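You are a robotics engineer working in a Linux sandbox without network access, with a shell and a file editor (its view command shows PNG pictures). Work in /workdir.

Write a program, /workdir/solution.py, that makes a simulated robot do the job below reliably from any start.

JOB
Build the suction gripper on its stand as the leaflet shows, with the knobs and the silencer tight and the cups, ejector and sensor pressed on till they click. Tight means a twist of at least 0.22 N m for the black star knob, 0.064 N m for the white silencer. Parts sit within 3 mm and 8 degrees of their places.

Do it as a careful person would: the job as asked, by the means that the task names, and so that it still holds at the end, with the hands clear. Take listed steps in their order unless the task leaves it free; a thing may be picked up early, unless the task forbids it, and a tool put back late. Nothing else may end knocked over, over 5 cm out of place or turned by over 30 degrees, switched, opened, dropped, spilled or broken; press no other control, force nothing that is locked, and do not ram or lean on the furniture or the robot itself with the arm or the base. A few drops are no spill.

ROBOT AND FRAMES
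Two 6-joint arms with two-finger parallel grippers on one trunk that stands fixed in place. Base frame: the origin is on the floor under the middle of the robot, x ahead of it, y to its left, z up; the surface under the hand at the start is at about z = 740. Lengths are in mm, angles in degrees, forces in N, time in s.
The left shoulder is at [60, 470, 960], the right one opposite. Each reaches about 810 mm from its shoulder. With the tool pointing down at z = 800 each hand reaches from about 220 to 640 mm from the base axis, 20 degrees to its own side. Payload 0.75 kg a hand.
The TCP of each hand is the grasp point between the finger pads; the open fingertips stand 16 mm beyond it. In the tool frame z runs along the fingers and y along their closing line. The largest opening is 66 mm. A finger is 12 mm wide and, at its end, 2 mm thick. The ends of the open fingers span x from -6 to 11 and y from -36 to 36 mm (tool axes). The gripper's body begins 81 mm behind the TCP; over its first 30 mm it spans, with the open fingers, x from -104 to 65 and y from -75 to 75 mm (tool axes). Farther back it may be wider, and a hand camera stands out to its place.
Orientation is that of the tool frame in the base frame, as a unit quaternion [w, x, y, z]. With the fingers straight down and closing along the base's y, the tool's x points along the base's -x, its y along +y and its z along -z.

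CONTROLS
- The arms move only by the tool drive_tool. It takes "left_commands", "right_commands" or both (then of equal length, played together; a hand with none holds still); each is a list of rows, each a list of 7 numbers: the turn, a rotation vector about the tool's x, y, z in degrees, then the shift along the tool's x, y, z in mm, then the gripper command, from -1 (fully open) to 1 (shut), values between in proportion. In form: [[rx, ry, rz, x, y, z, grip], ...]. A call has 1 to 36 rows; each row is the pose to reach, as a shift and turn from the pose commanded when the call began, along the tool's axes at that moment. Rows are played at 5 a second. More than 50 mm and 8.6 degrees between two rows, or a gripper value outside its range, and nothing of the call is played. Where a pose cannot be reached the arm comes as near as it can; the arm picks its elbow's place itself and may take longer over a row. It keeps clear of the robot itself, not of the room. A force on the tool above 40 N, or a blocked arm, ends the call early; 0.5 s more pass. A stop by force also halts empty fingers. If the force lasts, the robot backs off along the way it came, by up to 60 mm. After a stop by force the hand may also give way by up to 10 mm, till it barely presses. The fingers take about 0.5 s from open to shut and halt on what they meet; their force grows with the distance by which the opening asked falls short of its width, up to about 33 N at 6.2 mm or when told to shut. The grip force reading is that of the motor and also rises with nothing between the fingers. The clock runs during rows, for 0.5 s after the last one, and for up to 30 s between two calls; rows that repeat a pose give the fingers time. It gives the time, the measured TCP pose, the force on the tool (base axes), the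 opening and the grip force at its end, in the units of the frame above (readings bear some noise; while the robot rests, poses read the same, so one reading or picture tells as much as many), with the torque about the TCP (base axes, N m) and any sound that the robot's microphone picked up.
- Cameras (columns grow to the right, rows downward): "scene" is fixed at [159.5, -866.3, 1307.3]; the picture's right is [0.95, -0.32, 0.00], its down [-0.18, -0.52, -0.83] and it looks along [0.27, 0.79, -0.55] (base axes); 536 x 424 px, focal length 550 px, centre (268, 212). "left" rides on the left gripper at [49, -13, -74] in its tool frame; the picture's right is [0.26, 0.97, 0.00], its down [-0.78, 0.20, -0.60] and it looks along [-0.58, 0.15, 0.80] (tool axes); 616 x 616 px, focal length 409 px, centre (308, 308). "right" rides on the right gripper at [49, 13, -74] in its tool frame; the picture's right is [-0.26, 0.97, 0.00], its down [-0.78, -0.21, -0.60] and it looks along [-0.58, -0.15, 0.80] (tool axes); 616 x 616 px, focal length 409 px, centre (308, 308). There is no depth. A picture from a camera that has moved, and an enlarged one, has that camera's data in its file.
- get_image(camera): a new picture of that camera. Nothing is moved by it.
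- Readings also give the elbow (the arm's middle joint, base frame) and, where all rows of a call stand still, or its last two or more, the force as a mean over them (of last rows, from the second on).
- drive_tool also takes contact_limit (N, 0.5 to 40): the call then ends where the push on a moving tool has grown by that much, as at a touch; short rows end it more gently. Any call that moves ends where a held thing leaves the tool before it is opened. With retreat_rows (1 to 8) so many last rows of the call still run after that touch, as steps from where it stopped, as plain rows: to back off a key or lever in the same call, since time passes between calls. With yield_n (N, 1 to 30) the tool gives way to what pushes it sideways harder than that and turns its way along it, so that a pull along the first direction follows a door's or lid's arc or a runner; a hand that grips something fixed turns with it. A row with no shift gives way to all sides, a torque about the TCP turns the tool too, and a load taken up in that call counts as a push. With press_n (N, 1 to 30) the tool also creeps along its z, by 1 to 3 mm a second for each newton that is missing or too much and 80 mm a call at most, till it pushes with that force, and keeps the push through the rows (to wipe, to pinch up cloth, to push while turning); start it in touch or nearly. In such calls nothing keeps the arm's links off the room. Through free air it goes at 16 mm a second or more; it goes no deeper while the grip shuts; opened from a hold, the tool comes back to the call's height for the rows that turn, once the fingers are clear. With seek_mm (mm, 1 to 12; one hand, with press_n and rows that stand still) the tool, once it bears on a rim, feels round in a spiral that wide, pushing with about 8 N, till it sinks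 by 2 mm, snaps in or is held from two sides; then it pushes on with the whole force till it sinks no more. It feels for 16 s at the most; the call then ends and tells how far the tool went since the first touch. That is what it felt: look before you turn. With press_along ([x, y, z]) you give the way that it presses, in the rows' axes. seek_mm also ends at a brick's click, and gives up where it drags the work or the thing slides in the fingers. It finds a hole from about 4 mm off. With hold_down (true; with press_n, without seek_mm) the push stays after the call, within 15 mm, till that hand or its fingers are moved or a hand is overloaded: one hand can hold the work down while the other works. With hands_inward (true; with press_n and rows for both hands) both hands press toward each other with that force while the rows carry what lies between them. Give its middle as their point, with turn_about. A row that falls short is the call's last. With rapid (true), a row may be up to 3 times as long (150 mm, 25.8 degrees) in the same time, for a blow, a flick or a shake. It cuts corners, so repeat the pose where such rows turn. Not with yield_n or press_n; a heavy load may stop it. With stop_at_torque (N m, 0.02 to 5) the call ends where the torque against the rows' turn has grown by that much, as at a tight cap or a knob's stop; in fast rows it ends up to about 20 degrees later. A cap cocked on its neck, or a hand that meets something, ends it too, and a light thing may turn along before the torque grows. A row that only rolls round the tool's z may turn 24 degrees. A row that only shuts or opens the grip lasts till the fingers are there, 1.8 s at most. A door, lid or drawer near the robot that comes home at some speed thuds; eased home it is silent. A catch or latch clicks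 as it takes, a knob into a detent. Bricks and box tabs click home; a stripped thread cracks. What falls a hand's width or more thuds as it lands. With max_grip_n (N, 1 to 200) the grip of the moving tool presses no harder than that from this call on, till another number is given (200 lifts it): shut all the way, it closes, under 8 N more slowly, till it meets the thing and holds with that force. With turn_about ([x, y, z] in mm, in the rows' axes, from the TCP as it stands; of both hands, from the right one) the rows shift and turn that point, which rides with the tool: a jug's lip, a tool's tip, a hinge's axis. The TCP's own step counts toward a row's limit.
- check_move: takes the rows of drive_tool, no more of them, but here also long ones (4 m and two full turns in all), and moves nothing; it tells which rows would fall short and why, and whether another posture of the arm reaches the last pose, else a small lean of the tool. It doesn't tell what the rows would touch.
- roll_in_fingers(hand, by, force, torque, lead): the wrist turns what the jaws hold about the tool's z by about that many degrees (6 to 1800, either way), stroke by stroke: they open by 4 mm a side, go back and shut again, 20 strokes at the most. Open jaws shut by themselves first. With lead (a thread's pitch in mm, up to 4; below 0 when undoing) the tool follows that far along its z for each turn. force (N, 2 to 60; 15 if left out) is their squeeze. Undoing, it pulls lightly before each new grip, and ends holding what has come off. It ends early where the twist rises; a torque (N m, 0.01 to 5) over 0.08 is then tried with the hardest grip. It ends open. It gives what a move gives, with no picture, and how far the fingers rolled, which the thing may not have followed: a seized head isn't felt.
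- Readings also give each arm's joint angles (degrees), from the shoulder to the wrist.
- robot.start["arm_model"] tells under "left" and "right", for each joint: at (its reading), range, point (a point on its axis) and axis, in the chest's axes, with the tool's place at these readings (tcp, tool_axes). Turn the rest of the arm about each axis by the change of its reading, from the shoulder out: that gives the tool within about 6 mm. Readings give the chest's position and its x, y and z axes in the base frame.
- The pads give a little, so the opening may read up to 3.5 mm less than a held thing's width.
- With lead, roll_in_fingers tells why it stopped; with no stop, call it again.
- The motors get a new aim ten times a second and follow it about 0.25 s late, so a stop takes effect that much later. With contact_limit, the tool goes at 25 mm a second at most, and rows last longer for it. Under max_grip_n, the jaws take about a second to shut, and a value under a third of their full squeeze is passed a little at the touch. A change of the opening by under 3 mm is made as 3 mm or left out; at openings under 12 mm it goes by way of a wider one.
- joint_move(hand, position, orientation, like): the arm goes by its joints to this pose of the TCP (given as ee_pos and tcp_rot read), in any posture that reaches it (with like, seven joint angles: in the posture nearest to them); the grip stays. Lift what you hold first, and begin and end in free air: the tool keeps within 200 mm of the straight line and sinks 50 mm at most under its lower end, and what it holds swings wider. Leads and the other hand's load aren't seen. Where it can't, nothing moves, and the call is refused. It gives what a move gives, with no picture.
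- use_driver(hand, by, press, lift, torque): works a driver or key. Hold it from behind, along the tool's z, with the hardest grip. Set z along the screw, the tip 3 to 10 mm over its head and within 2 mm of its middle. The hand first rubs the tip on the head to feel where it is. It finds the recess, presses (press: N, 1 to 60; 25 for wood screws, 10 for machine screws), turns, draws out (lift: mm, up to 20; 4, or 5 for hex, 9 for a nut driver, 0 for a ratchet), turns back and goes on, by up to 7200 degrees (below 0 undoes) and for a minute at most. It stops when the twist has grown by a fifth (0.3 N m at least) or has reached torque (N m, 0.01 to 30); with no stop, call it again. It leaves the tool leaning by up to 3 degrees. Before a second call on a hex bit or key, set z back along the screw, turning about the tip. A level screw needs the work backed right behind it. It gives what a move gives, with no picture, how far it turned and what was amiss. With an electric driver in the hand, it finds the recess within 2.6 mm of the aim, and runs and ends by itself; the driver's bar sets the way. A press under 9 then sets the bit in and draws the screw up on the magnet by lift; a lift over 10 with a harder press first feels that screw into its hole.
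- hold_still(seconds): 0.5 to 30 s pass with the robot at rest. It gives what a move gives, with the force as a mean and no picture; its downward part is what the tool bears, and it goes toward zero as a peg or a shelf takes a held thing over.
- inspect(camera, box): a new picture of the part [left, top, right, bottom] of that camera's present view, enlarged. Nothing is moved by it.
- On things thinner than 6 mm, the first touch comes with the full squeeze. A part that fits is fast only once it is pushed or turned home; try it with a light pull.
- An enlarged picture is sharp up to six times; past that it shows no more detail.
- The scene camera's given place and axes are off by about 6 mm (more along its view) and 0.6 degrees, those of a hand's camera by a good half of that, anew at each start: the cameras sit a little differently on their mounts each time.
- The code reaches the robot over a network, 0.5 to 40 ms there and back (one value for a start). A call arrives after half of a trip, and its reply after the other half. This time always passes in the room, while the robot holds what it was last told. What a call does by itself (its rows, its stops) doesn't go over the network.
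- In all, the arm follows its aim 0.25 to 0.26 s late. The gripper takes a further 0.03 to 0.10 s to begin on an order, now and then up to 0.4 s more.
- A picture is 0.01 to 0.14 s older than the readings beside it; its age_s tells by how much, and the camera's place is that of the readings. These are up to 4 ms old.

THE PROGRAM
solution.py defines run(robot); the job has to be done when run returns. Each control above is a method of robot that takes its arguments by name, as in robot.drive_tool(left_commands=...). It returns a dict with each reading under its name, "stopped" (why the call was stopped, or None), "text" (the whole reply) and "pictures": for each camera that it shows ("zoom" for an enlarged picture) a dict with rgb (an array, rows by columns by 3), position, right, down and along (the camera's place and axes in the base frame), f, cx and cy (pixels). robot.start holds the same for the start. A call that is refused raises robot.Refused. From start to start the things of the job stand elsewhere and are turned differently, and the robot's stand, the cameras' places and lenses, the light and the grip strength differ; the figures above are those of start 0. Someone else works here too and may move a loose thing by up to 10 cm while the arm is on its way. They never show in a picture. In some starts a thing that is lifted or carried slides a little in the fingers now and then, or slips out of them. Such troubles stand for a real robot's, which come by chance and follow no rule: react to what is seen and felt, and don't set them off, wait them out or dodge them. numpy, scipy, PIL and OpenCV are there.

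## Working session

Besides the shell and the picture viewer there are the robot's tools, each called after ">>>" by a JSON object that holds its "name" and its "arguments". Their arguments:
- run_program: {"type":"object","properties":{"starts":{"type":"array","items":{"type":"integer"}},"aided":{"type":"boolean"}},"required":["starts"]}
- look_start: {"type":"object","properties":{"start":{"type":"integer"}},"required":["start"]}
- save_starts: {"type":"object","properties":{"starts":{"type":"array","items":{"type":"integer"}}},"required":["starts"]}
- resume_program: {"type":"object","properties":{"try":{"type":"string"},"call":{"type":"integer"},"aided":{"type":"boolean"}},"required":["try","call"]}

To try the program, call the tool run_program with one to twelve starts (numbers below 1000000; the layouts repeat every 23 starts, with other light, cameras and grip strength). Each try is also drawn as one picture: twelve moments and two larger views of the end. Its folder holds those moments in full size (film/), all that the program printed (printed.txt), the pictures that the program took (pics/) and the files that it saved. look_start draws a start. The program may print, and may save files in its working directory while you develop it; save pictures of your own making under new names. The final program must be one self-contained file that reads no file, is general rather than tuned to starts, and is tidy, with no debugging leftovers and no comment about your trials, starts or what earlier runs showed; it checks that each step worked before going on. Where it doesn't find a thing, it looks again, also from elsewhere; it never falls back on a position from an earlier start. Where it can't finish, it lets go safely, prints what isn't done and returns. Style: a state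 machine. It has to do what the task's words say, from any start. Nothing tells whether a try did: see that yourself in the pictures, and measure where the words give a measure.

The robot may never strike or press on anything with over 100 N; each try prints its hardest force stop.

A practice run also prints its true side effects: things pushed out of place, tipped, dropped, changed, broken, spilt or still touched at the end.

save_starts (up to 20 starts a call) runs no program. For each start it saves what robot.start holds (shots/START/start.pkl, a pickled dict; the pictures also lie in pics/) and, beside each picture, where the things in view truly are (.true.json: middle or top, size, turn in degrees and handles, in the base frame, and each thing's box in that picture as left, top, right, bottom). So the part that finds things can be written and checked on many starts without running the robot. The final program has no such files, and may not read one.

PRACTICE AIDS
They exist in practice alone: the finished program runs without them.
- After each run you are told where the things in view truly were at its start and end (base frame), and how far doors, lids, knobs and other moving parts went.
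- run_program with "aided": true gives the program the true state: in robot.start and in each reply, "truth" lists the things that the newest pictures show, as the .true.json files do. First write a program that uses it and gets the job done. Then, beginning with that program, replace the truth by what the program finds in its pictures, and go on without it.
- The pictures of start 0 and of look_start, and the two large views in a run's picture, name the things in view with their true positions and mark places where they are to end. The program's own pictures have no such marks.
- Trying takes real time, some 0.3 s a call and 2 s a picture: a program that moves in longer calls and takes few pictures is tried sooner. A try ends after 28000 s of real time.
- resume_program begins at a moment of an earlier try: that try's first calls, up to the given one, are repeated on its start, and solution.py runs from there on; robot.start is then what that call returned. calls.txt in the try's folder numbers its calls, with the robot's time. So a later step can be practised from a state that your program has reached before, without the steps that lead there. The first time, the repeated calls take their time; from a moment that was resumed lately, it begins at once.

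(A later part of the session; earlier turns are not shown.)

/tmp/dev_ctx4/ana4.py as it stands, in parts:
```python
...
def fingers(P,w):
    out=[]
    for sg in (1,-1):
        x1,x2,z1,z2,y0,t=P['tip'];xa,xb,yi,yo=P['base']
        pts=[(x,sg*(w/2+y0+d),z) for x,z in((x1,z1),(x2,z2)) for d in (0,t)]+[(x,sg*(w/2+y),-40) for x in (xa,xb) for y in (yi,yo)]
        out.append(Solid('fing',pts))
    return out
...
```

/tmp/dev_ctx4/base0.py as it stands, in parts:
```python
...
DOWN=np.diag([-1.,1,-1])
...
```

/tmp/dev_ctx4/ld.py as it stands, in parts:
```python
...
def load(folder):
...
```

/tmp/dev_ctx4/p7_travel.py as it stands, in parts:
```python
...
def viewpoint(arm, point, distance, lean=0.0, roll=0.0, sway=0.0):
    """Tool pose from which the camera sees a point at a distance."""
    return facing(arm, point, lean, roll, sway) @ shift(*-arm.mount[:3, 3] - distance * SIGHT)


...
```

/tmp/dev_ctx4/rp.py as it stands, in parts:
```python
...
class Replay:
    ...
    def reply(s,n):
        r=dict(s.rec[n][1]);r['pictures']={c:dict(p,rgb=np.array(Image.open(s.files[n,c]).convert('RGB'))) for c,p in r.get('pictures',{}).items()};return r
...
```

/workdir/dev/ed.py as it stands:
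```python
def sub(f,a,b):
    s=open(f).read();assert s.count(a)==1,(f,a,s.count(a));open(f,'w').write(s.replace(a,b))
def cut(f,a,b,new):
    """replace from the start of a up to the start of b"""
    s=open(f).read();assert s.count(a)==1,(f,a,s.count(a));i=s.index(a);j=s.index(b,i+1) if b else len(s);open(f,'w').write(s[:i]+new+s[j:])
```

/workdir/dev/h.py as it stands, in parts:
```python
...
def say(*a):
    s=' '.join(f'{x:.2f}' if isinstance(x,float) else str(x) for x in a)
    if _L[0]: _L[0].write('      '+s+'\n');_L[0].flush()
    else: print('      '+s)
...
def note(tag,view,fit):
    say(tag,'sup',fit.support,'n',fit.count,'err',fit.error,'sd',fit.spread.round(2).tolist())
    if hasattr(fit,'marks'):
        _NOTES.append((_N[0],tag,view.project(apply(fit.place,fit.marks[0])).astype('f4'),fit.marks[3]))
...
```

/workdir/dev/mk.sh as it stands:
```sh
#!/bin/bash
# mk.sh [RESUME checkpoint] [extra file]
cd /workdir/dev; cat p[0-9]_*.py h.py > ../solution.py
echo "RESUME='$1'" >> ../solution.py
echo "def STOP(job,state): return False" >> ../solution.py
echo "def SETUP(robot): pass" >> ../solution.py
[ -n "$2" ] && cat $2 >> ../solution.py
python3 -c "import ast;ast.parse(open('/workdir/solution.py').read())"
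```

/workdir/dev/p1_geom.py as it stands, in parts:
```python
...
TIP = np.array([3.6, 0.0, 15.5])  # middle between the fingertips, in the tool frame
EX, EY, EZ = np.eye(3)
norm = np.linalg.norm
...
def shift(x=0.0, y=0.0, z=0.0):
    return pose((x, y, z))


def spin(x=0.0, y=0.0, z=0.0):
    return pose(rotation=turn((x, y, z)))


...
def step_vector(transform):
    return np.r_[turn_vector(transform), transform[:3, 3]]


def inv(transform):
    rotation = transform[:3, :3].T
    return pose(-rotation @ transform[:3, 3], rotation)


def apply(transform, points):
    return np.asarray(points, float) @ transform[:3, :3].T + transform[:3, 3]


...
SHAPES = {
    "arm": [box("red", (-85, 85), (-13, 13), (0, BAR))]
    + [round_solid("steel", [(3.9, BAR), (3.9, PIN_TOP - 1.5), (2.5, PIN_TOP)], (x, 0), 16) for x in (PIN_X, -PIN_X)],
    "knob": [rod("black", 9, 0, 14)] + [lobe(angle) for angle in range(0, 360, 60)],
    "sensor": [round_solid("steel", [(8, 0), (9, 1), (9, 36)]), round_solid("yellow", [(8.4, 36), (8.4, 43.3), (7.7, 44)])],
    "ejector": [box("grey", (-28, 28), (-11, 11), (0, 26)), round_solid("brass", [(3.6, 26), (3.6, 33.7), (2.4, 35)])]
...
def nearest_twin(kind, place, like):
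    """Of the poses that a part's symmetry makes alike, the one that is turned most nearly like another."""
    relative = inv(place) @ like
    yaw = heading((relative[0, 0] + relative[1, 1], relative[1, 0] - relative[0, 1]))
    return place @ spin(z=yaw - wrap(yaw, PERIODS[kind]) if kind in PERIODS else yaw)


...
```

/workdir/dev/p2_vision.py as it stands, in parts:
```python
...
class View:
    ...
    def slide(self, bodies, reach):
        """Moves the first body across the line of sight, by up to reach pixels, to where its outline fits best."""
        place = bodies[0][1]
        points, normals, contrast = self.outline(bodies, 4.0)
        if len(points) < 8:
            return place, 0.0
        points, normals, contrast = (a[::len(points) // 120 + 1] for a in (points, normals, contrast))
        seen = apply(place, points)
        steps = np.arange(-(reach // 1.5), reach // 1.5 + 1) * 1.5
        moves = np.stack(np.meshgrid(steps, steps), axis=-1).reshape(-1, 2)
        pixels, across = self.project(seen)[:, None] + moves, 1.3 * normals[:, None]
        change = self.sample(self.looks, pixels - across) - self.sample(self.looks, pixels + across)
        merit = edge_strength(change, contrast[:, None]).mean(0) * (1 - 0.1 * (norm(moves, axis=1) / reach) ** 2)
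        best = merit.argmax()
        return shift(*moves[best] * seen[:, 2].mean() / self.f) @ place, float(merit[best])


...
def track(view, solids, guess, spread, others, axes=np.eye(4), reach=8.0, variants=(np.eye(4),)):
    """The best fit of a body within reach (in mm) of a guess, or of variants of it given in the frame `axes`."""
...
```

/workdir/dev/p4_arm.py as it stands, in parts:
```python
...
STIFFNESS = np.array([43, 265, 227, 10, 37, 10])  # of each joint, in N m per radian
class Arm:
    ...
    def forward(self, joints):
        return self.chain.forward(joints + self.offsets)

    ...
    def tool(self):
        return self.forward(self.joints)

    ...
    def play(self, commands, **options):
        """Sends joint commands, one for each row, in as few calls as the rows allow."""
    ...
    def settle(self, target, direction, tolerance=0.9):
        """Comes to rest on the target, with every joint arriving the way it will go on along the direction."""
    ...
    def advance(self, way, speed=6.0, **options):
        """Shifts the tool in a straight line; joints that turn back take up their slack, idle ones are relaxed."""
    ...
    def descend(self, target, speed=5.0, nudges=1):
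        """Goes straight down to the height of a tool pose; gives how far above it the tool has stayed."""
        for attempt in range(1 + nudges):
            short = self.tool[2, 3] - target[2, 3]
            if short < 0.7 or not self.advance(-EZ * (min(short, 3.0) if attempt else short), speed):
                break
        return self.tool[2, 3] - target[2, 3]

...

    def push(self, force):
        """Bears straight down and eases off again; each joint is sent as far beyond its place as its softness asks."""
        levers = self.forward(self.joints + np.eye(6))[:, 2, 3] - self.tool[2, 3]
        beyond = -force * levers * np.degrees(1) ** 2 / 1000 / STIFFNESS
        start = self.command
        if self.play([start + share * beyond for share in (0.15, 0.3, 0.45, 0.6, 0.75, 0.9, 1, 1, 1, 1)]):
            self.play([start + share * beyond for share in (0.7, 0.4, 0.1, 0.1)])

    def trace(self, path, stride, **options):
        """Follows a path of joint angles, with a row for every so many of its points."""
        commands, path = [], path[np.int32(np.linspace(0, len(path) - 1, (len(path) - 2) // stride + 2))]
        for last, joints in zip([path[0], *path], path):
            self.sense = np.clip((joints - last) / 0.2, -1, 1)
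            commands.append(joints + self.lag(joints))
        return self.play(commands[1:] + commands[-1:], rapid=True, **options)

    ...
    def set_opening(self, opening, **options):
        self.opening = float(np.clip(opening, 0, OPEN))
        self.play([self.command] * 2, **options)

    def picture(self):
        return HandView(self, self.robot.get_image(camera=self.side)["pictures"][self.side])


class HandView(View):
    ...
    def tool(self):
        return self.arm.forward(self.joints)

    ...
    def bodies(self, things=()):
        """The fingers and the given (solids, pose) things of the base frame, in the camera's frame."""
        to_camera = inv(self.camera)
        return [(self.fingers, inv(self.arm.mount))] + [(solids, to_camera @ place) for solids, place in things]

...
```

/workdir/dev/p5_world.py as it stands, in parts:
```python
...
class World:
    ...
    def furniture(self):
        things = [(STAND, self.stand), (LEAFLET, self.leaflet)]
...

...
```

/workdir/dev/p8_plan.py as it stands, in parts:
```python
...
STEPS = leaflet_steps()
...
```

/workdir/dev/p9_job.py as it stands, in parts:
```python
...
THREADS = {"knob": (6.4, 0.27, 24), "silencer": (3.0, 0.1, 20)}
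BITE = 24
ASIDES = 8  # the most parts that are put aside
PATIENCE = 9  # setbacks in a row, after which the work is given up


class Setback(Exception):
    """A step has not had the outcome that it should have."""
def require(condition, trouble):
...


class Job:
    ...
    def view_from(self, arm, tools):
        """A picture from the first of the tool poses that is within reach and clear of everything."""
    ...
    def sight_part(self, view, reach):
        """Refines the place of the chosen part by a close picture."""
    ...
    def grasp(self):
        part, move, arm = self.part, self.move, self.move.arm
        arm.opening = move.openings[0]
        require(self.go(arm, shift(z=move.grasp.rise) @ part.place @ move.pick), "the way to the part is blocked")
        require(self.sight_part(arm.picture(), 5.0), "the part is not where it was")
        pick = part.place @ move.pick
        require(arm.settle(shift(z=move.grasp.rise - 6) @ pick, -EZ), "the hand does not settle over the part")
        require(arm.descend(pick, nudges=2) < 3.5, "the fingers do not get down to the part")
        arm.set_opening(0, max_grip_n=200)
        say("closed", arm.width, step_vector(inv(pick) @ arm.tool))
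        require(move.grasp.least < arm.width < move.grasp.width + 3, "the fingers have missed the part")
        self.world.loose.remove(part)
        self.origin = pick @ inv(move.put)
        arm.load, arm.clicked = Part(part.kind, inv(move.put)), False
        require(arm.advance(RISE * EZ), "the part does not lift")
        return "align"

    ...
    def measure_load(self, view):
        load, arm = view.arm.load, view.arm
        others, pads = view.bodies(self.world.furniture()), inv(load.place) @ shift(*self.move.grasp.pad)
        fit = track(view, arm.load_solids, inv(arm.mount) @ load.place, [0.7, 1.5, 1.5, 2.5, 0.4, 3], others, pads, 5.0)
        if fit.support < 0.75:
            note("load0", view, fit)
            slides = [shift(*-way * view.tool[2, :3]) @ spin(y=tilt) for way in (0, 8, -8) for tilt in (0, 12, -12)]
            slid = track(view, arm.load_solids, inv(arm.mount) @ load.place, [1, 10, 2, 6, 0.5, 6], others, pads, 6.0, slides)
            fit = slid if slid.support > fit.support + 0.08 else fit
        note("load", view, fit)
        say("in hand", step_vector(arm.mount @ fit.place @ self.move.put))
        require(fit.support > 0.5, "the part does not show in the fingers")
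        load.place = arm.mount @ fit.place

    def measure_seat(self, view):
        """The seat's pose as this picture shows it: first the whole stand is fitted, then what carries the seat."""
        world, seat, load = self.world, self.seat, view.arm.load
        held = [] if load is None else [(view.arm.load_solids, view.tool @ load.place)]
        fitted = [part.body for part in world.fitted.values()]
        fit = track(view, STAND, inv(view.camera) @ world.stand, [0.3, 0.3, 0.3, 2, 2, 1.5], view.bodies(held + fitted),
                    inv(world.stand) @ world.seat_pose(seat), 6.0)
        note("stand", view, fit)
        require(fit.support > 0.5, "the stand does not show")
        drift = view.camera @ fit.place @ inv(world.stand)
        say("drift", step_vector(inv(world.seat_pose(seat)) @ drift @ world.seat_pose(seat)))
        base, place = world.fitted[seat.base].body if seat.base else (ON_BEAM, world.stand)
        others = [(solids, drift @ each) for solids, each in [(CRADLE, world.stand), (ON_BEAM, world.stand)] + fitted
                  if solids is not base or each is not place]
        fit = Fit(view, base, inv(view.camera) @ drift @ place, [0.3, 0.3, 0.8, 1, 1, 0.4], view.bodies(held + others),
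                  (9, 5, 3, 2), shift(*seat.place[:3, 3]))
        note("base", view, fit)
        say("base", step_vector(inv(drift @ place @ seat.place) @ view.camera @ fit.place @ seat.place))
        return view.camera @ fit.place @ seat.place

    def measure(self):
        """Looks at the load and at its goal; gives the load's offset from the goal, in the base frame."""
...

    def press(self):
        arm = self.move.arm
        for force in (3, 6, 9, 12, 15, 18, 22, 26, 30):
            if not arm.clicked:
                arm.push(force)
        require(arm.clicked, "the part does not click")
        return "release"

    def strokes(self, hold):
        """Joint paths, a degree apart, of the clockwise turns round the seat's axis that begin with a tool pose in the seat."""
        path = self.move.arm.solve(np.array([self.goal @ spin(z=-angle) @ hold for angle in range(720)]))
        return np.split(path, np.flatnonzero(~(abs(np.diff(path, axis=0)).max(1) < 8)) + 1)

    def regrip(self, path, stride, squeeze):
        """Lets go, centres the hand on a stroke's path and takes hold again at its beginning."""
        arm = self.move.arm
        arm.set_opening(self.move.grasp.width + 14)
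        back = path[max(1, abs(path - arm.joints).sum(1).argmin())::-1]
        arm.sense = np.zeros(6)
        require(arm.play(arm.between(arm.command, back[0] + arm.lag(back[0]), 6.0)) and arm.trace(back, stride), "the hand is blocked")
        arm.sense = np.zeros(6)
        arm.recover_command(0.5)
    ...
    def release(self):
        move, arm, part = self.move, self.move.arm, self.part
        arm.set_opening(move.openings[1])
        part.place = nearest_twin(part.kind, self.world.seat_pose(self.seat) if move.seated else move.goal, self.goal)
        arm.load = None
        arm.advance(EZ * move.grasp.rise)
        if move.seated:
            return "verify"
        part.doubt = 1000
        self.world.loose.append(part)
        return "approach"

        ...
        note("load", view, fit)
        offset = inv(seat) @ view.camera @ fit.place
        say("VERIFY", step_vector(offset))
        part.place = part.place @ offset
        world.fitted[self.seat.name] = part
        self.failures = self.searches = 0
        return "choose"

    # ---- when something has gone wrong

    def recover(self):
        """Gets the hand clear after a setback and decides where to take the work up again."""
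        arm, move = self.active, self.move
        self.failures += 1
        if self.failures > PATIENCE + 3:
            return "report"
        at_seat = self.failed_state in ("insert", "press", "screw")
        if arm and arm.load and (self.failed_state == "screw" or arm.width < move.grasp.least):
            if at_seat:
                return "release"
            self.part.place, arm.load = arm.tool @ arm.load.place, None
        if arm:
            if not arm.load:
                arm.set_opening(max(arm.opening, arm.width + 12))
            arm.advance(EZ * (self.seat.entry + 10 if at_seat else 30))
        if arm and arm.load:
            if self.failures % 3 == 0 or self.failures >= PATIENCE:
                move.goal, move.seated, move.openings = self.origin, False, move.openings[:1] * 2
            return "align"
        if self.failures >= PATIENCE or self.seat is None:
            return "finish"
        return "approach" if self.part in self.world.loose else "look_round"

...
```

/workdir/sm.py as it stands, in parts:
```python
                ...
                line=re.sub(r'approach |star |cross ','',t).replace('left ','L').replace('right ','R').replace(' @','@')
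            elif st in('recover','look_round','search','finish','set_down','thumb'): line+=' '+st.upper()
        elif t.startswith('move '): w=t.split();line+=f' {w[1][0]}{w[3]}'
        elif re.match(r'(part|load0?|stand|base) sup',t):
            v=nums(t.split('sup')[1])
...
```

```bash
cd /workdir/dev && python3 - <<'E'
from ed import *
sub('p9_job.py','''move.grasp.width + 3, "the fingers have missed''','''move.grasp.width + 3 + move.grasp.skew / 6, "the fingers have missed''')
sub('p9_job.py','''        require(fit.support > 0.5, "the part does not show in the fingers")
        load.place = arm.mount @ fit.place
''','''        if fit.support > 0.5:
            load.place = arm.mount @ fit.place
        require(fit.support > 0.5 or not self.move.seated, "the part does not show in the fingers")
''')
sub('p9_job.py','''        held = [] if load is None else [(view.arm.load_solids, view.tool @ load.place)]
''','''        held = [self.part.body if load is None else (view.arm.load_solids, view.tool @ load.place)]
''')
sub('p9_job.py','''        require(fit.support > 0.5, "the stand does not show")
        drift = view.camera @ fit.place @ inv(world.stand)
''','''        require(fit.support > 0.4 or fit.expected < 120, "the stand is not where it was")
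        drift = view.camera @ fit.place @ inv(world.stand) if fit.support > 0.4 and fit.count > 25 else np.eye(4)
''')
sub('p9_job.py','''        return view.camera @ fit.place @ seat.place
''','''        return (view.camera @ fit.place if fit.count > 12 else drift @ place) @ seat.place
''')
sub('p2_vision.py','''            if len(points) < 8:
                self.count, self.support = len(points), 0.0
                return
''','''            self.expected = len(points)
            if len(points) < 8:
                return
''')
cut('p9_job.py','    def press(self)','    def strokes','''    def press(self):
        self.move.arm.push_home(PUSHES[:-1])
        return "release" if self.move.arm.clicked else "thumb"

    def thumb(self):
        """Presses with the fingertips on the top of a part that would rather slide in the fingers."""
        arm, (top, opening) = self.move.arm, TOPS[self.seat.kind]
        touch = shift(*apply(self.goal, top * EZ) - apply(self.target, TIP)) @ self.target
        if arm.load:
            arm.set_opening(self.move.openings[1])
            arm.load = None
        arm.advance(EZ * (touch[2, 3] + 18 - arm.tool[2, 3]))
        arm.set_opening(opening)
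        require(arm.settle(shift(z=14) @ touch, -EZ), "the hand does not settle over the part")
        arm.descend(shift(z=2) @ touch, 3.0)
        arm.push_home(PUSHES)
        require(arm.clicked, "the part does not click")
        arm.advance(EZ * 12)
        return "release"

''')
sub('p9_job.py','BITE = 24\n','''BITE = 24
PUSHES = (7, 13, 19, 27)
TOPS = {"sensor": (44, 0), "ejector": (26, 12), "cup": (29, 0)}  # the height where fingertips can press, and their opening
''')
cut('p4_arm.py','    def push(self','    def trace','''    def push_home(self, forces):
        """Bears straight down harder and harder until it clicks; each joint is sent as far beyond its place as its softness asks."""
        levers = self.forward(self.joints + np.eye(6))[:, 2, 3] - self.tool[2, 3]
        start, beyond = self.command, -levers * np.degrees(1) ** 2 / 1000 / STIFFNESS
        last = 0
        for force in forces:
            if self.clicked or not self.play(start + np.outer([*np.linspace(last, force, 6)[1:], force, force, force], beyond)):
                break
            last = force
        if last and not self.reply["stopped"]:
            self.play(start + np.outer([0.7, 0.4, 0.1, 0.1], last * beyond))

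''')
cut('p9_job.py','        arm.advance(EZ * move.grasp.rise)\n        if move.seated','    # ---- when something','''        arm.advance(EZ * max(self.target[2, 3] + move.grasp.rise - arm.tool[2, 3], 5))
        return "verify" if move.seated else "check_spot"

    def check_spot(self):
        self.part.doubt = 1000
        require(self.sight_part(self.move.arm.picture(), 8.0), "the part is not where it was put")
        if not self.clearing:
            return "approach"
        self.failures = 0
        return "choose"

    def verify(self):
        """Makes sure that the part sits on its seat, from other sides too if the first picture leaves a doubt."""
        part, world, arm = self.part, self.world, self.move.arm
        turns = [spin(z=yaw) for yaw in ((0, 20, -20) if part.kind == "knob" else (0,))]
        for roll in (None, 0, 70, -70):
            view = arm.picture() if roll is None else self.view_from(
                arm, [viewpoint(arm, part.middle, 200, lean, roll) for lean in range(10, 60, 6)])
            if view is None:
                continue
            seat = nearest_twin(part.kind, self.measure_seat(view), part.place)
            fit = track(view, SHAPES[part.kind], inv(view.camera) @ seat, [1, 1, 15 if part.kind == "knob" else 2, 1, 1, 2],
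                        view.bodies(world.furniture()), reach=3.0, variants=turns)
            note("seated", view, fit)
            offset = inv(seat) @ view.camera @ fit.place
            say("VERIFY", step_vector(offset))
            if fit.support > 0.55 and norm(offset[:3, 3]) < 3.5:
                part.place = part.place @ offset
                world.fitted[self.seat.name] = part
                self.failures = self.searches = 0
                return "choose"
        raise Setback("the part is not on its seat")

''')
sub('p9_job.py','''        at_seat = self.failed_state in''','''        if self.failed_state == "thumb" and self.failures < 4:
            return "thumb"
        at_seat = self.failed_state in''')
sub('../sm.py',"(part|load0?|stand|base) sup","(part|load0?|stand|base|seated) sup")
sub('../sm.py',"'set_down','thumb')","'thumb')")
sub('../sm.py',"            elif st in(","            elif st=='set_down': line+=' DOWN'\n            elif st in(")
E
cat > x4.py <<'E'
PATIENCE=4
E
cat > x5.py <<'E'
PATIENCE=4
def SETUP(robot): del STEPS[4:];del STEPS[:2]
_screw=Job.screw
def screw(self):
    r=_screw(self);arm=self.move.arm;self.measure()
    full=max(self.strokes(shift(z=1)@self.move.put),key=len)
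    for sq in (8,12,16,20,26,200,200):
        self.regrip(full,20,sq);arm.trace(full[:BITE+1],6);say('XBITE',sq,arm.twist,arm.reply.get('heard'))
    return r
Job.screw=screw
E
./mk.sh "" x5.py && timeout 500 python3 mock.py 0 2>&1 | tail -5
```

```text
Not done: sensor, ejector, silencer.
done 18 0 cpu 4 MB 158
ok calls 11 rows 206 pics 7
```

>>> {"name": "run_program", "arguments": {"starts": [1,2,4,6,8,17], "aided": true}}

```text
start 1: the program ran to its end; ended at 480 s after 170 calls; force stops 0; side effects: none; picture: runs/031_start1/film.png
truly, at the start (base frame, mm): green spring middle [285.0, 169.0, 751.0], turned 162.0 degrees; red cross arm middle [453.0, 234.0, 769.0], turned -84.0 degrees; red cross arm middle [673.0, -339.0, 769.0], turned 19.0 degrees; green spring middle [435.0, 315.0, 751.0], turned -99.0 degrees; green spring middle [531.0, -185.0, 751.0], turned -34.0 degrees; brass collar middle [580.0, 102.0, 746.0], turned 146.0 degrees; brass collar middle [641.0, 405.0, 746.0], turned 83.0 degrees; brass collar middle [603.0, -423.0, 746.0], turned 96.0 degrees; green spring middle [608.0, 141.0, 751.0], turned 137.0 degrees; brass collar middle [513.0, -225.0, 746.0], turned 118.0 degrees; blue suction cup middle [476.0, 393.0, 754.0], turned -14.0 degrees; blue suction cup middle [450.0, 510.0, 754.0], turned -72.0 degrees; black star knob middle [597.0, 201.0, 753.0], turned 153.0 degrees; blue suction cup middle [327.0, -391.0, 754.0], turned 128.0 degrees; blue suction cup middle [351.0, -70.0, 754.0], turned 63.0 degrees; grey vacuum ejector middle [635.0, 271.0, 751.0], turned -78.0 degrees
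truly, at the end (base frame, mm): green spring middle [285.0, 169.0, 751.0], turned 162.0 degrees; red cross arm middle [453.0, 234.0, 769.0], turned -84.0 degrees; red cross arm middle [673.0, -339.0, 769.0], turned 19.0 degrees; green spring middle [435.0, 315.0, 751.0], turned -99.0 degrees; green spring middle [531.0, -185.0, 751.0], turned -34.0 degrees; brass collar middle [603.0, -423.0, 746.0], turned 96.0 degrees; brass collar middle [513.0, -225.0, 746.0], turned 118.0 degrees; blue suction cup middle [476.0, 393.0, 754.0], turned -14.0 degrees; blue suction cup middle [450.0, 510.0, 754.0], turned -72.0 degrees; black star knob middle [597.0, 201.0, 753.0], turned 153.0 degrees; blue suction cup middle [327.0, -391.0, 754.0], turned 128.0 degrees; blue suction cup middle [351.0, -70.0, 754.0], turned 63.0 degrees; grey vacuum ejector middle [450.0, 59.0, 808.0], turned 90.0 degrees; black star knob middle [433.0, -265.0, 753.0], turned -113.0 degrees; white silencer middle [626.0, -24.0, 749.0], turned 91.0 degrees; part sensor middle [450.0, -15.0, 812.0], turned 56.0 degrees
silencer, approach: no grasp is within reach
silencer, approach: no grasp is within reach
silencer, approach: no grasp is within reach
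silencer, approach: no grasp is within reach
Not done: silencer.
done 170 2 cpu 87 MB 915

start 2: the program ran to its end; ended at 422 s after 156 calls; force stops 1, the hardest at 40 N; side effects: none; picture: runs/031_start2/film.png
truly, at the start (base frame, mm): green spring middle [655.0, 272.0, 751.0], turned 45.0 degrees; red cross arm middle [343.0, 447.0, 769.0], turned 51.0 degrees; red cross arm middle [422.0, -315.0, 769.0], turned 105.0 degrees; green spring middle [504.0, 24.0, 751.0], turned 21.0 degrees; green spring middle [408.0, -237.0, 751.0], turned -17.0 degrees; brass collar middle [557.0, -70.0, 746.0], turned -136.0 degrees; brass collar middle [350.0, -377.0, 746.0], turned -39.0 degrees; green spring middle [336.0, -255.0, 751.0], turned 154.0 degrees; brass collar middle [514.0, -63.0, 746.0], turned 119.0 degrees; blue suction cup middle [465.0, 255.0, 754.0], turned 141.0 degrees; blue suction cup middle [245.0, 281.0, 754.0], turned 40.0 degrees; black star knob middle [523.0, 78.0, 753.0], turned 154.0 degrees; blue suction cup middle [572.0, -210.0, 754.0], turned -27.0 degrees; blue suction cup middle [474.0, -423.0, 754.0], turned -178.0 degrees; grey vacuum ejector middle [560.0, 241.0, 751.0], turned 130.0 degrees; black star knob middle [276.0, -39.0, 753.0], turned -107.0 degrees
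truly, at the end (base frame, mm): green spring middle [655.0, 272.0, 751.0], turned 45.0 degrees; red cross arm middle [422.0, -315.0, 769.0], turned 105.0 degrees; green spring middle [504.0, 24.0, 751.0], turned 21.0 degrees; green spring middle [408.0, -237.0, 751.0], turned -17.0 degrees; brass collar middle [275.0, 50.0, 746.0], turned -113.0 degrees; brass collar middle [557.0, -70.0, 746.0], turned -136.0 degrees; brass collar middle [350.0, -377.0, 746.0], turned -39.0 degrees; green spring middle [336.0, -255.0, 751.0], turned 154.0 degrees; brass collar middle [514.0, -63.0, 746.0], turned 119.0 degrees; blue suction cup middle [465.0, 255.0, 754.0], turned 141.0 degrees; black star knob middle [523.0, 78.0, 753.0], turned 154.0 degrees; blue suction cup middle [572.0, -210.0, 754.0], turned -27.0 degrees; blue suction cup middle [474.0, -423.0, 754.0], turned -178.0 degrees; grey vacuum ejector middle [559.0, 241.0, 751.0], turned 133.0 degrees; black star knob middle [276.0, -39.0, 753.0], turned -107.0 degrees; white silencer middle [556.0, -155.0, 749.0], turned 144.0 degrees
ejector, approach: the part is not where it was
ejector, approach: the part is not where it was
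ejector, approach: the part is not where it was
ejector, set_down: the hand does not settle over the table
ejector, set_down: the part does not get down to the table
ejector, check_spot: the part is not where it was put
Not done: ejector, silencer.
done 156 1 cpu 73 MB 1006

start 4: the program ran to its end; ended at 761 s after 300 calls; force stops 1, the hardest at 40 N; side effects: none; picture: runs/031_start4/film.png
truly, at the start (base frame, mm): green spring middle [490.0, 25.0, 751.0], turned 123.0 degrees; red cross arm middle [421.0, 346.0, 769.0], turned -90.0 degrees; red cross arm middle [364.0, -174.0, 769.0], turned 179.0 degrees; green spring middle [479.0, 63.0, 751.0], turned 81.0 degrees; green spring middle [565.0, -83.0, 751.0], turned -137.0 degrees; brass collar middle [232.0, 317.0, 746.0], turned 30.0 degrees; brass collar middle [523.0, 248.0, 746.0], turned 18.0 degrees; brass collar middle [203.0, -213.0, 746.0], turned 76.0 degrees; green spring middle [536.0, -162.0, 751.0], turned 37.0 degrees; brass collar middle [584.0, -267.0, 746.0], turned -134.0 degrees; blue suction cup middle [469.0, 557.0, 754.0], turned 62.0 degrees; blue suction cup middle [461.0, 472.0, 754.0], turned -125.0 degrees; black star knob middle [497.0, 176.0, 753.0], turned 13.0 degrees; blue suction cup middle [249.0, 21.0, 754.0], turned 99.0 degrees; blue suction cup middle [258.0, -121.0, 754.0], turned -64.0 degrees; grey vacuum ejector middle [338.0, 460.0, 751.0], turned -166.0 degrees
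truly, at the end (base frame, mm): green spring middle [490.0, 25.0, 751.0], turned 123.0 degrees; red cross arm middle [421.0, 346.0, 769.0], turned -90.0 degrees; red cross arm middle [364.0, -174.0, 769.0], turned 179.0 degrees; green spring middle [479.0, 63.0, 751.0], turned 81.0 degrees; green spring middle [565.0, -83.0, 751.0], turned -137.0 degrees; brass collar middle [232.0, 317.0, 746.0], turned 30.0 degrees; brass collar middle [523.0, 248.0, 746.0], turned 18.0 degrees; brass collar middle [203.0, -213.0, 746.0], turned 76.0 degrees; green spring middle [536.0, -162.0, 751.0], turned 37.0 degrees; brass collar middle [584.0, -267.0, 746.0], turned -134.0 degrees; blue suction cup middle [469.0, 557.0, 754.0], turned 62.0 degrees; blue suction cup middle [461.0, 472.0, 754.0], turned -125.0 degrees; black star knob middle [497.0, 176.0, 753.0], turned 13.0 degrees; blue suction cup middle [249.0, 21.0, 754.0], turned 99.0 degrees; blue suction cup middle [258.0, -121.0, 754.0], turned -64.0 degrees; grey vacuum ejector middle [438.0, 160.0, 761.0], turned -98.0 degrees
silencer, grasp: the hand does not settle over the part
silencer, screw: the fingers have missed the part
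silencer, verify: the part is not on its seat
silencer, approach: the part is not where it was
Not done: silencer.
done 300 2 cpu 116 MB 886

start 6: the program ran to its end; ended at 289 s after 99 calls; force stops 0; side effects: none; picture: runs/031_start6/film.png
truly, at the start (base frame, mm): green spring middle [508.0, 201.0, 751.0], turned -168.0 degrees; red cross arm middle [594.0, 309.0, 769.0], turned -171.0 degrees; red cross arm middle [449.0, -273.0, 769.0], turned 94.0 degrees; green spring middle [474.0, 237.0, 751.0], turned -32.0 degrees; green spring middle [400.0, -224.0, 751.0], turned 144.0 degrees; brass collar middle [381.0, 257.0, 746.0], turned -58.0 degrees; brass collar middle [417.0, 262.0, 746.0], turned 98.0 degrees; brass collar middle [486.0, -97.0, 746.0], turned -135.0 degrees; green spring middle [469.0, -394.0, 751.0], turned 128.0 degrees; brass collar middle [451.0, -336.0, 746.0], turned 85.0 degrees; blue suction cup middle [316.0, 432.0, 754.0], turned 108.0 degrees; blue suction cup middle [250.0, 184.0, 754.0], turned 104.0 degrees; black star knob middle [496.0, -18.0, 753.0], turned 166.0 degrees; blue suction cup middle [252.0, -247.0, 754.0], turned 173.0 degrees; blue suction cup middle [514.0, -337.0, 754.0], turned -39.0 degrees; grey vacuum ejector middle [348.0, 324.0, 751.0], turned -129.0 degrees
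truly, at the end (base frame, mm): green spring middle [508.0, 201.0, 751.0], turned -168.0 degrees; red cross arm middle [594.0, 309.0, 769.0], turned -171.0 degrees; red cross arm middle [449.0, -273.0, 769.0], turned 94.0 degrees; green spring middle [474.0, 237.0, 751.0], turned -32.0 degrees; green spring middle [400.0, -224.0, 751.0], turned 144.0 degrees; brass collar middle [381.0, 257.0, 746.0], turned -58.0 degrees; brass collar middle [417.0, 262.0, 746.0], turned 98.0 degrees; brass collar middle [486.0, -97.0, 746.0], turned -135.0 degrees; green spring middle [469.0, -394.0, 751.0], turned 128.0 degrees; brass collar middle [451.0, -336.0, 746.0], turned 85.0 degrees; blue suction cup middle [316.0, 432.0, 754.0], turned 108.0 degrees; blue suction cup middle [250.0, 184.0, 754.0], turned 104.0 degrees; black star knob middle [496.0, -18.0, 753.0], turned 166.0 degrees; blue suction cup middle [252.0, -247.0, 754.0], turned 173.0 degrees; blue suction cup middle [514.0, -337.0, 754.0], turned -39.0 degrees; grey vacuum ejector middle [348.0, 324.0, 751.0], turned -129.0 degrees
sensor, grasp: the hand does not settle over the part
sensor, grasp: the hand does not settle over the part
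sensor, grasp: the hand does not settle over the part
sensor, grasp: the hand does not settle over the part
Not done: sensor, ejector, silencer.
done 99 0 cpu 86 MB 1015

start 8: the program ran to its end; ended at 578 s after 216 calls; force stops 0; side effects: none; picture: runs/031_start8/film.png
truly, at the start (base frame, mm): green spring middle [509.0, 300.0, 751.0], turned -136.0 degrees; red cross arm middle [368.0, 326.0, 769.0], turned -102.0 degrees; red cross arm middle [506.0, -148.0, 769.0], turned 115.0 degrees; green spring middle [234.0, 259.0, 751.0], turned 127.0 degrees; green spring middle [494.0, -329.0, 751.0], turned -148.0 degrees; brass collar middle [588.0, 322.0, 746.0], turned -95.0 degrees; brass collar middle [618.0, 368.0, 746.0], turned -82.0 degrees; brass collar middle [307.0, -143.0, 746.0], turned 3.0 degrees; green spring middle [611.0, 113.0, 751.0], turned -46.0 degrees; brass collar middle [595.0, 50.0, 746.0], turned -170.0 degrees; black star knob middle [524.0, 142.0, 753.0], turned 50.0 degrees; blue suction cup middle [421.0, -263.0, 754.0], turned -155.0 degrees; blue suction cup middle [302.0, -277.0, 754.0], turned 54.0 degrees; grey vacuum ejector middle [276.0, 423.0, 751.0], turned 134.0 degrees; black star knob middle [548.0, 66.0, 753.0], turned 88.0 degrees; white silencer middle [630.0, -113.0, 749.0], turned 56.0 degrees
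truly, at the end (base frame, mm): green spring middle [509.0, 300.0, 751.0], turned -136.0 degrees; red cross arm middle [368.0, 326.0, 769.0], turned -102.0 degrees; red cross arm middle [506.0, -148.0, 769.0], turned 115.0 degrees; green spring middle [234.0, 259.0, 751.0], turned 127.0 degrees; green spring middle [494.0, -329.0, 751.0], turned -148.0 degrees; brass collar middle [588.0, 322.0, 746.0], turned -95.0 degrees; brass collar middle [618.0, 368.0, 746.0], turned -82.0 degrees; brass collar middle [307.0, -143.0, 746.0], turned 3.0 degrees; green spring middle [611.0, 113.0, 751.0], turned -46.0 degrees; brass collar middle [595.0, 50.0, 746.0], turned -170.0 degrees; blue suction cup middle [590.0, 463.0, 754.0], turned 81.0 degrees; blue suction cup middle [503.0, 440.0, 754.0], turned -5.0 degrees; black star knob middle [524.0, 142.0, 753.0], turned 50.0 degrees; blue suction cup middle [421.0, -263.0, 754.0], turned -155.0 degrees; blue suction cup middle [302.0, -277.0, 754.0], turned 54.0 degrees; grey vacuum ejector middle [399.0, 108.0, 808.0], turned -89.0 degrees
silencer, grasp: the fingers do not get down to the part
silencer, grasp: the fingers do not get down to the part
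silencer, grasp: the fingers do not get down to the part
silencer, grasp: the hand does not settle over the part
Not done: silencer.
done 216 2 cpu 100 MB 931

start 17: the program ran to its end; ended at 565 s after 219 calls; force stops 0; side effects: none; picture: runs/031_start17/film.png
truly, at the start (base frame, mm): green spring middle [587.0, -103.0, 751.0], turned 141.0 degrees; red cross arm middle [412.0, 228.0, 769.0], turned -99.0 degrees; red cross arm middle [654.0, -219.0, 769.0], turned -15.0 degrees; green spring middle [573.0, 132.0, 751.0], turned 23.0 degrees; green spring middle [501.0, -354.0, 751.0], turned 59.0 degrees; brass collar middle [629.0, 75.0, 746.0], turned -79.0 degrees; brass collar middle [413.0, 169.0, 746.0], turned -31.0 degrees; brass collar middle [312.0, -120.0, 746.0], turned 26.0 degrees; green spring middle [284.0, -437.0, 751.0], turned -102.0 degrees; brass collar middle [535.0, -377.0, 746.0], turned -94.0 degrees; blue suction cup middle [371.0, 331.0, 754.0], turned 67.0 degrees; blue suction cup middle [726.0, 295.0, 754.0], turned 139.0 degrees; black star knob middle [577.0, 242.0, 753.0], turned -104.0 degrees; blue suction cup middle [407.0, -385.0, 754.0], turned -39.0 degrees; blue suction cup middle [330.0, -403.0, 754.0], turned 49.0 degrees; grey vacuum ejector middle [567.0, 395.0, 751.0], turned -36.0 degrees
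truly, at the end (base frame, mm): green spring middle [587.0, -103.0, 751.0], turned 141.0 degrees; red cross arm middle [412.0, 228.0, 769.0], turned -99.0 degrees; red cross arm middle [654.0, -219.0, 769.0], turned -15.0 degrees; green spring middle [573.0, 132.0, 751.0], turned 23.0 degrees; green spring middle [501.0, -354.0, 751.0], turned 59.0 degrees; brass collar middle [629.0, 75.0, 746.0], turned -79.0 degrees; brass collar middle [413.0, 169.0, 746.0], turned -31.0 degrees; brass collar middle [312.0, -120.0, 746.0], turned 26.0 degrees; green spring middle [284.0, -437.0, 751.0], turned -102.0 degrees; brass collar middle [535.0, -377.0, 746.0], turned -94.0 degrees; blue suction cup middle [371.0, 331.0, 754.0], turned 67.0 degrees; blue suction cup middle [726.0, 295.0, 754.0], turned 139.0 degrees; black star knob middle [577.0, 242.0, 753.0], turned -104.0 degrees; blue suction cup middle [407.0, -385.0, 754.0], turned -39.0 degrees; blue suction cup middle [330.0, -403.0, 754.0], turned 49.0 degrees; grey vacuum ejector middle [450.0, 8.0, 809.0], turned 91.0 degrees
silencer, screw: the hand is blocked
The suction gripper is built.
done 219 3 cpu 80 MB 887
```

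```bash
cd /workdir && python3 sm.py 031_start; grep -h XBITE runs/031_*/log.txt | head
```

```text
== 031_start1
sensor@46 r52 w16. DOWN
sensor@66 r-4 w16... IN0.2,0.5,10.7 h-3.7,0.4,0.4 SEEK IN2.5,2.6,0.5 h-3.2,-0.5,-1.0 <snap 20.95> V-0.5,0.3,0.9
ejector@95 part63/88 l-75 w55 load064/121 load64/121. DOWN
ejector@114 l-42 w55 load066/153 load66/153. DOWN part67/182 mv3.4,0.9,-1.0
ejector@134 l-4 w21.. IN0.6,-1.4,3.9 h-1.7,2.3,2.3 SEEK IN-0.6,-0.3,0.5 h-1.8,2.3,2.4 <snap 17.76> stand65/391 base63/256 V0.5,-0.2,-0.9
silencer@160 !no grasp is within reach RECOVER
silencer@162 !no grasp is within reach RECOVER
silencer@164 !no grasp is within reach RECOVER
silencer@166 !no grasp is within reach RECOVER FINISH !silencer. !PRINT done 170 2 cpu 87 MB 915
== 031_start17
sensor@42 r-52 w16. DOWN
sensor@63 r-4 w16.. IN-0.9,-0.8,5.9 h-1.0,1.8,0.9 <snap 19.62> V-0.4,0.2,0.4
ejector@90 l-52 w55. DOWN mv1.8,0.0,3.2
ejector@113 l-8 w21.. IN-0.4,-1.0,-0.1 h-0.8,1.9,-1.9 <snap 20.53> V0.6,-0.1,-2.6
silencer@140 l-134 w35 load022/25 load22/25. DOWN mv4.1,-2.6,4.5
silencer@162 l52 mv-1.7,6.8,3.6 w16. DOWN part69/47
silencer@182 l-8 w16 load062/53 load62/53. load065/54 load65/54. load064/54 load64/54 IN-0.3,-0.7,9.1 h-0.6,0.8,-2.5 SEEK <pop 10.3> load069/57 load69/57 IN-1.1,0.2,5.9 h-0.3,0.7,-2.9 STOP(212:the arm was blocked; the commanded pos) !the hand is blocked RECOVER STOP(214:the held thing left the tool; the comm) seated54/49 V-0.9,0.2,2.3 V-0.8,0.2,1.9 FINISH !PRINT The suction gripper is built !PRINT done 219 3 cpu 80 MB 887
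== 031_start2
sensor@42 r52 w16. DOWN
sensor@62 r0 w17.. IN0.3,0.8,10.8 h-1.2,-0.5,0.7 SEEK STOP(80:it sank and bears again, or is held fr) IN-0.1,0.1,2.4 h-0.9,-0.1,0.2 <snap 15.37> V-0.5,0.3,1.0
ejector@88 STOP(90:the force on the tool passed its limit) part40/57 !the part is not where it was RECOVER LOOK_ROUND
ejector@98 part48/58 !the part is not where it was RECOVER LOOK_ROUND
ejector@106 part52/53 !the part is not where it was RECOVER LOOK_ROUND
ejector@114 part59/61 l-52 w58 pm0.5,-4.9,-2.8 load028/64 load28/64. DOWN !the hand does not settle over the  RECOVER load017/39 load25/54. DOWN !the part does not get down to the  RECOVER load013/31 load24/50. DOWN part34/76 !the part is not where it was put RECOVER FINISH !ejector, silencer. !PRINT done 156 1 cpu 73 MB 1006
== 031_start4
sensor@44 r-46 w16. DOWN
sensor@67 l-4 w16.. IN-0.5,0.7,5.6 h-0.5,1.3,-0.1 <snap 16.36> V-0.5,0.2,0.4
ejector@93 l-42 w55 pm0.8,-2.7,-2.1. DOWN mv4.9,0.8,1.4
ejector@115 l0 part69/169 w21.. stand69/341 IN0.2,-0.7,0.3 h-0.5,1.7,-1.6 <snap 24.9> stand57/334 base62/243 V0.4,0.0,-0.6
silencer@140 r-42 STOP(147:the force on the tool passed its limit) !the hand does not settle over the  RECOVER
silencer@149 r-90 w33. DOWN
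silencer@168 l52 w16. DOWN
silencer@190 l0 w16.. IN-0.1,0.0,3.2 h-0.4,0.8,-0.5 b-288:0.23 <pop 0.0> STOP(251:the held thing left the tool; the comm) !the fingers have missed the part RECOVER base54/43 seated8/7 V-0.0,-0.1,0.0 base53/33 seated8/4 V-0.2,0.0,0.0 base53/36 seated2/1 V0.1,-0.1,-0.0 base30/13 seated0/0 V0.0,0.0,-0.0 !the part is not on its seat RECOVER LOOK_ROUND SEARCH
silencer@293 part51/40 !the part is not where it was RECOVER FINISH !silencer. !PRINT done 300 2 cpu 116 MB 886
== 031_start6
sensor@46 r90 !the hand does not settle over the  RECOVER
sensor@60 r90 !the hand does not settle over the  RECOVER
sensor@72 r90 !the hand does not settle over the  RECOVER
sensor@84 r52 !the hand does not settle over the  RECOVER FINISH !sensor, ejector, silencer. !PRINT done 99 0 cpu 86 MB 1015
== 031_start8
sensor@40 r52 w17. DOWN
sensor@63 r-8 w17.. IN-0.3,-1.0,4.0 h-0.7,1.5,-0.2 <snap 16.69> V-0.2,0.2,0.1
ejector@86 l-42 w55 pm0.8,-0.7,-2.5. DOWN mv3.5,-2.3,2.5
ejector@107 l0 w21... IN0.2,-0.7,0.8 h0.1,1.8,-2.1 <snap 23.56> stand66/359 base63/231 V0.4,-0.0,-1.8
silencer@138 r-128 w16. DOWN
silencer@159 l52 !the fingers do not get down to the RECOVER
silencer@175 l52 !the fingers do not get down to the RECOVER
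silencer@187 l52 !the fingers do not get down to the RECOVER
silencer@200 l-52 !the hand does not settle over the  RECOVER FINISH !silencer. !PRINT done 216 2 cpu 100 MB 931
```

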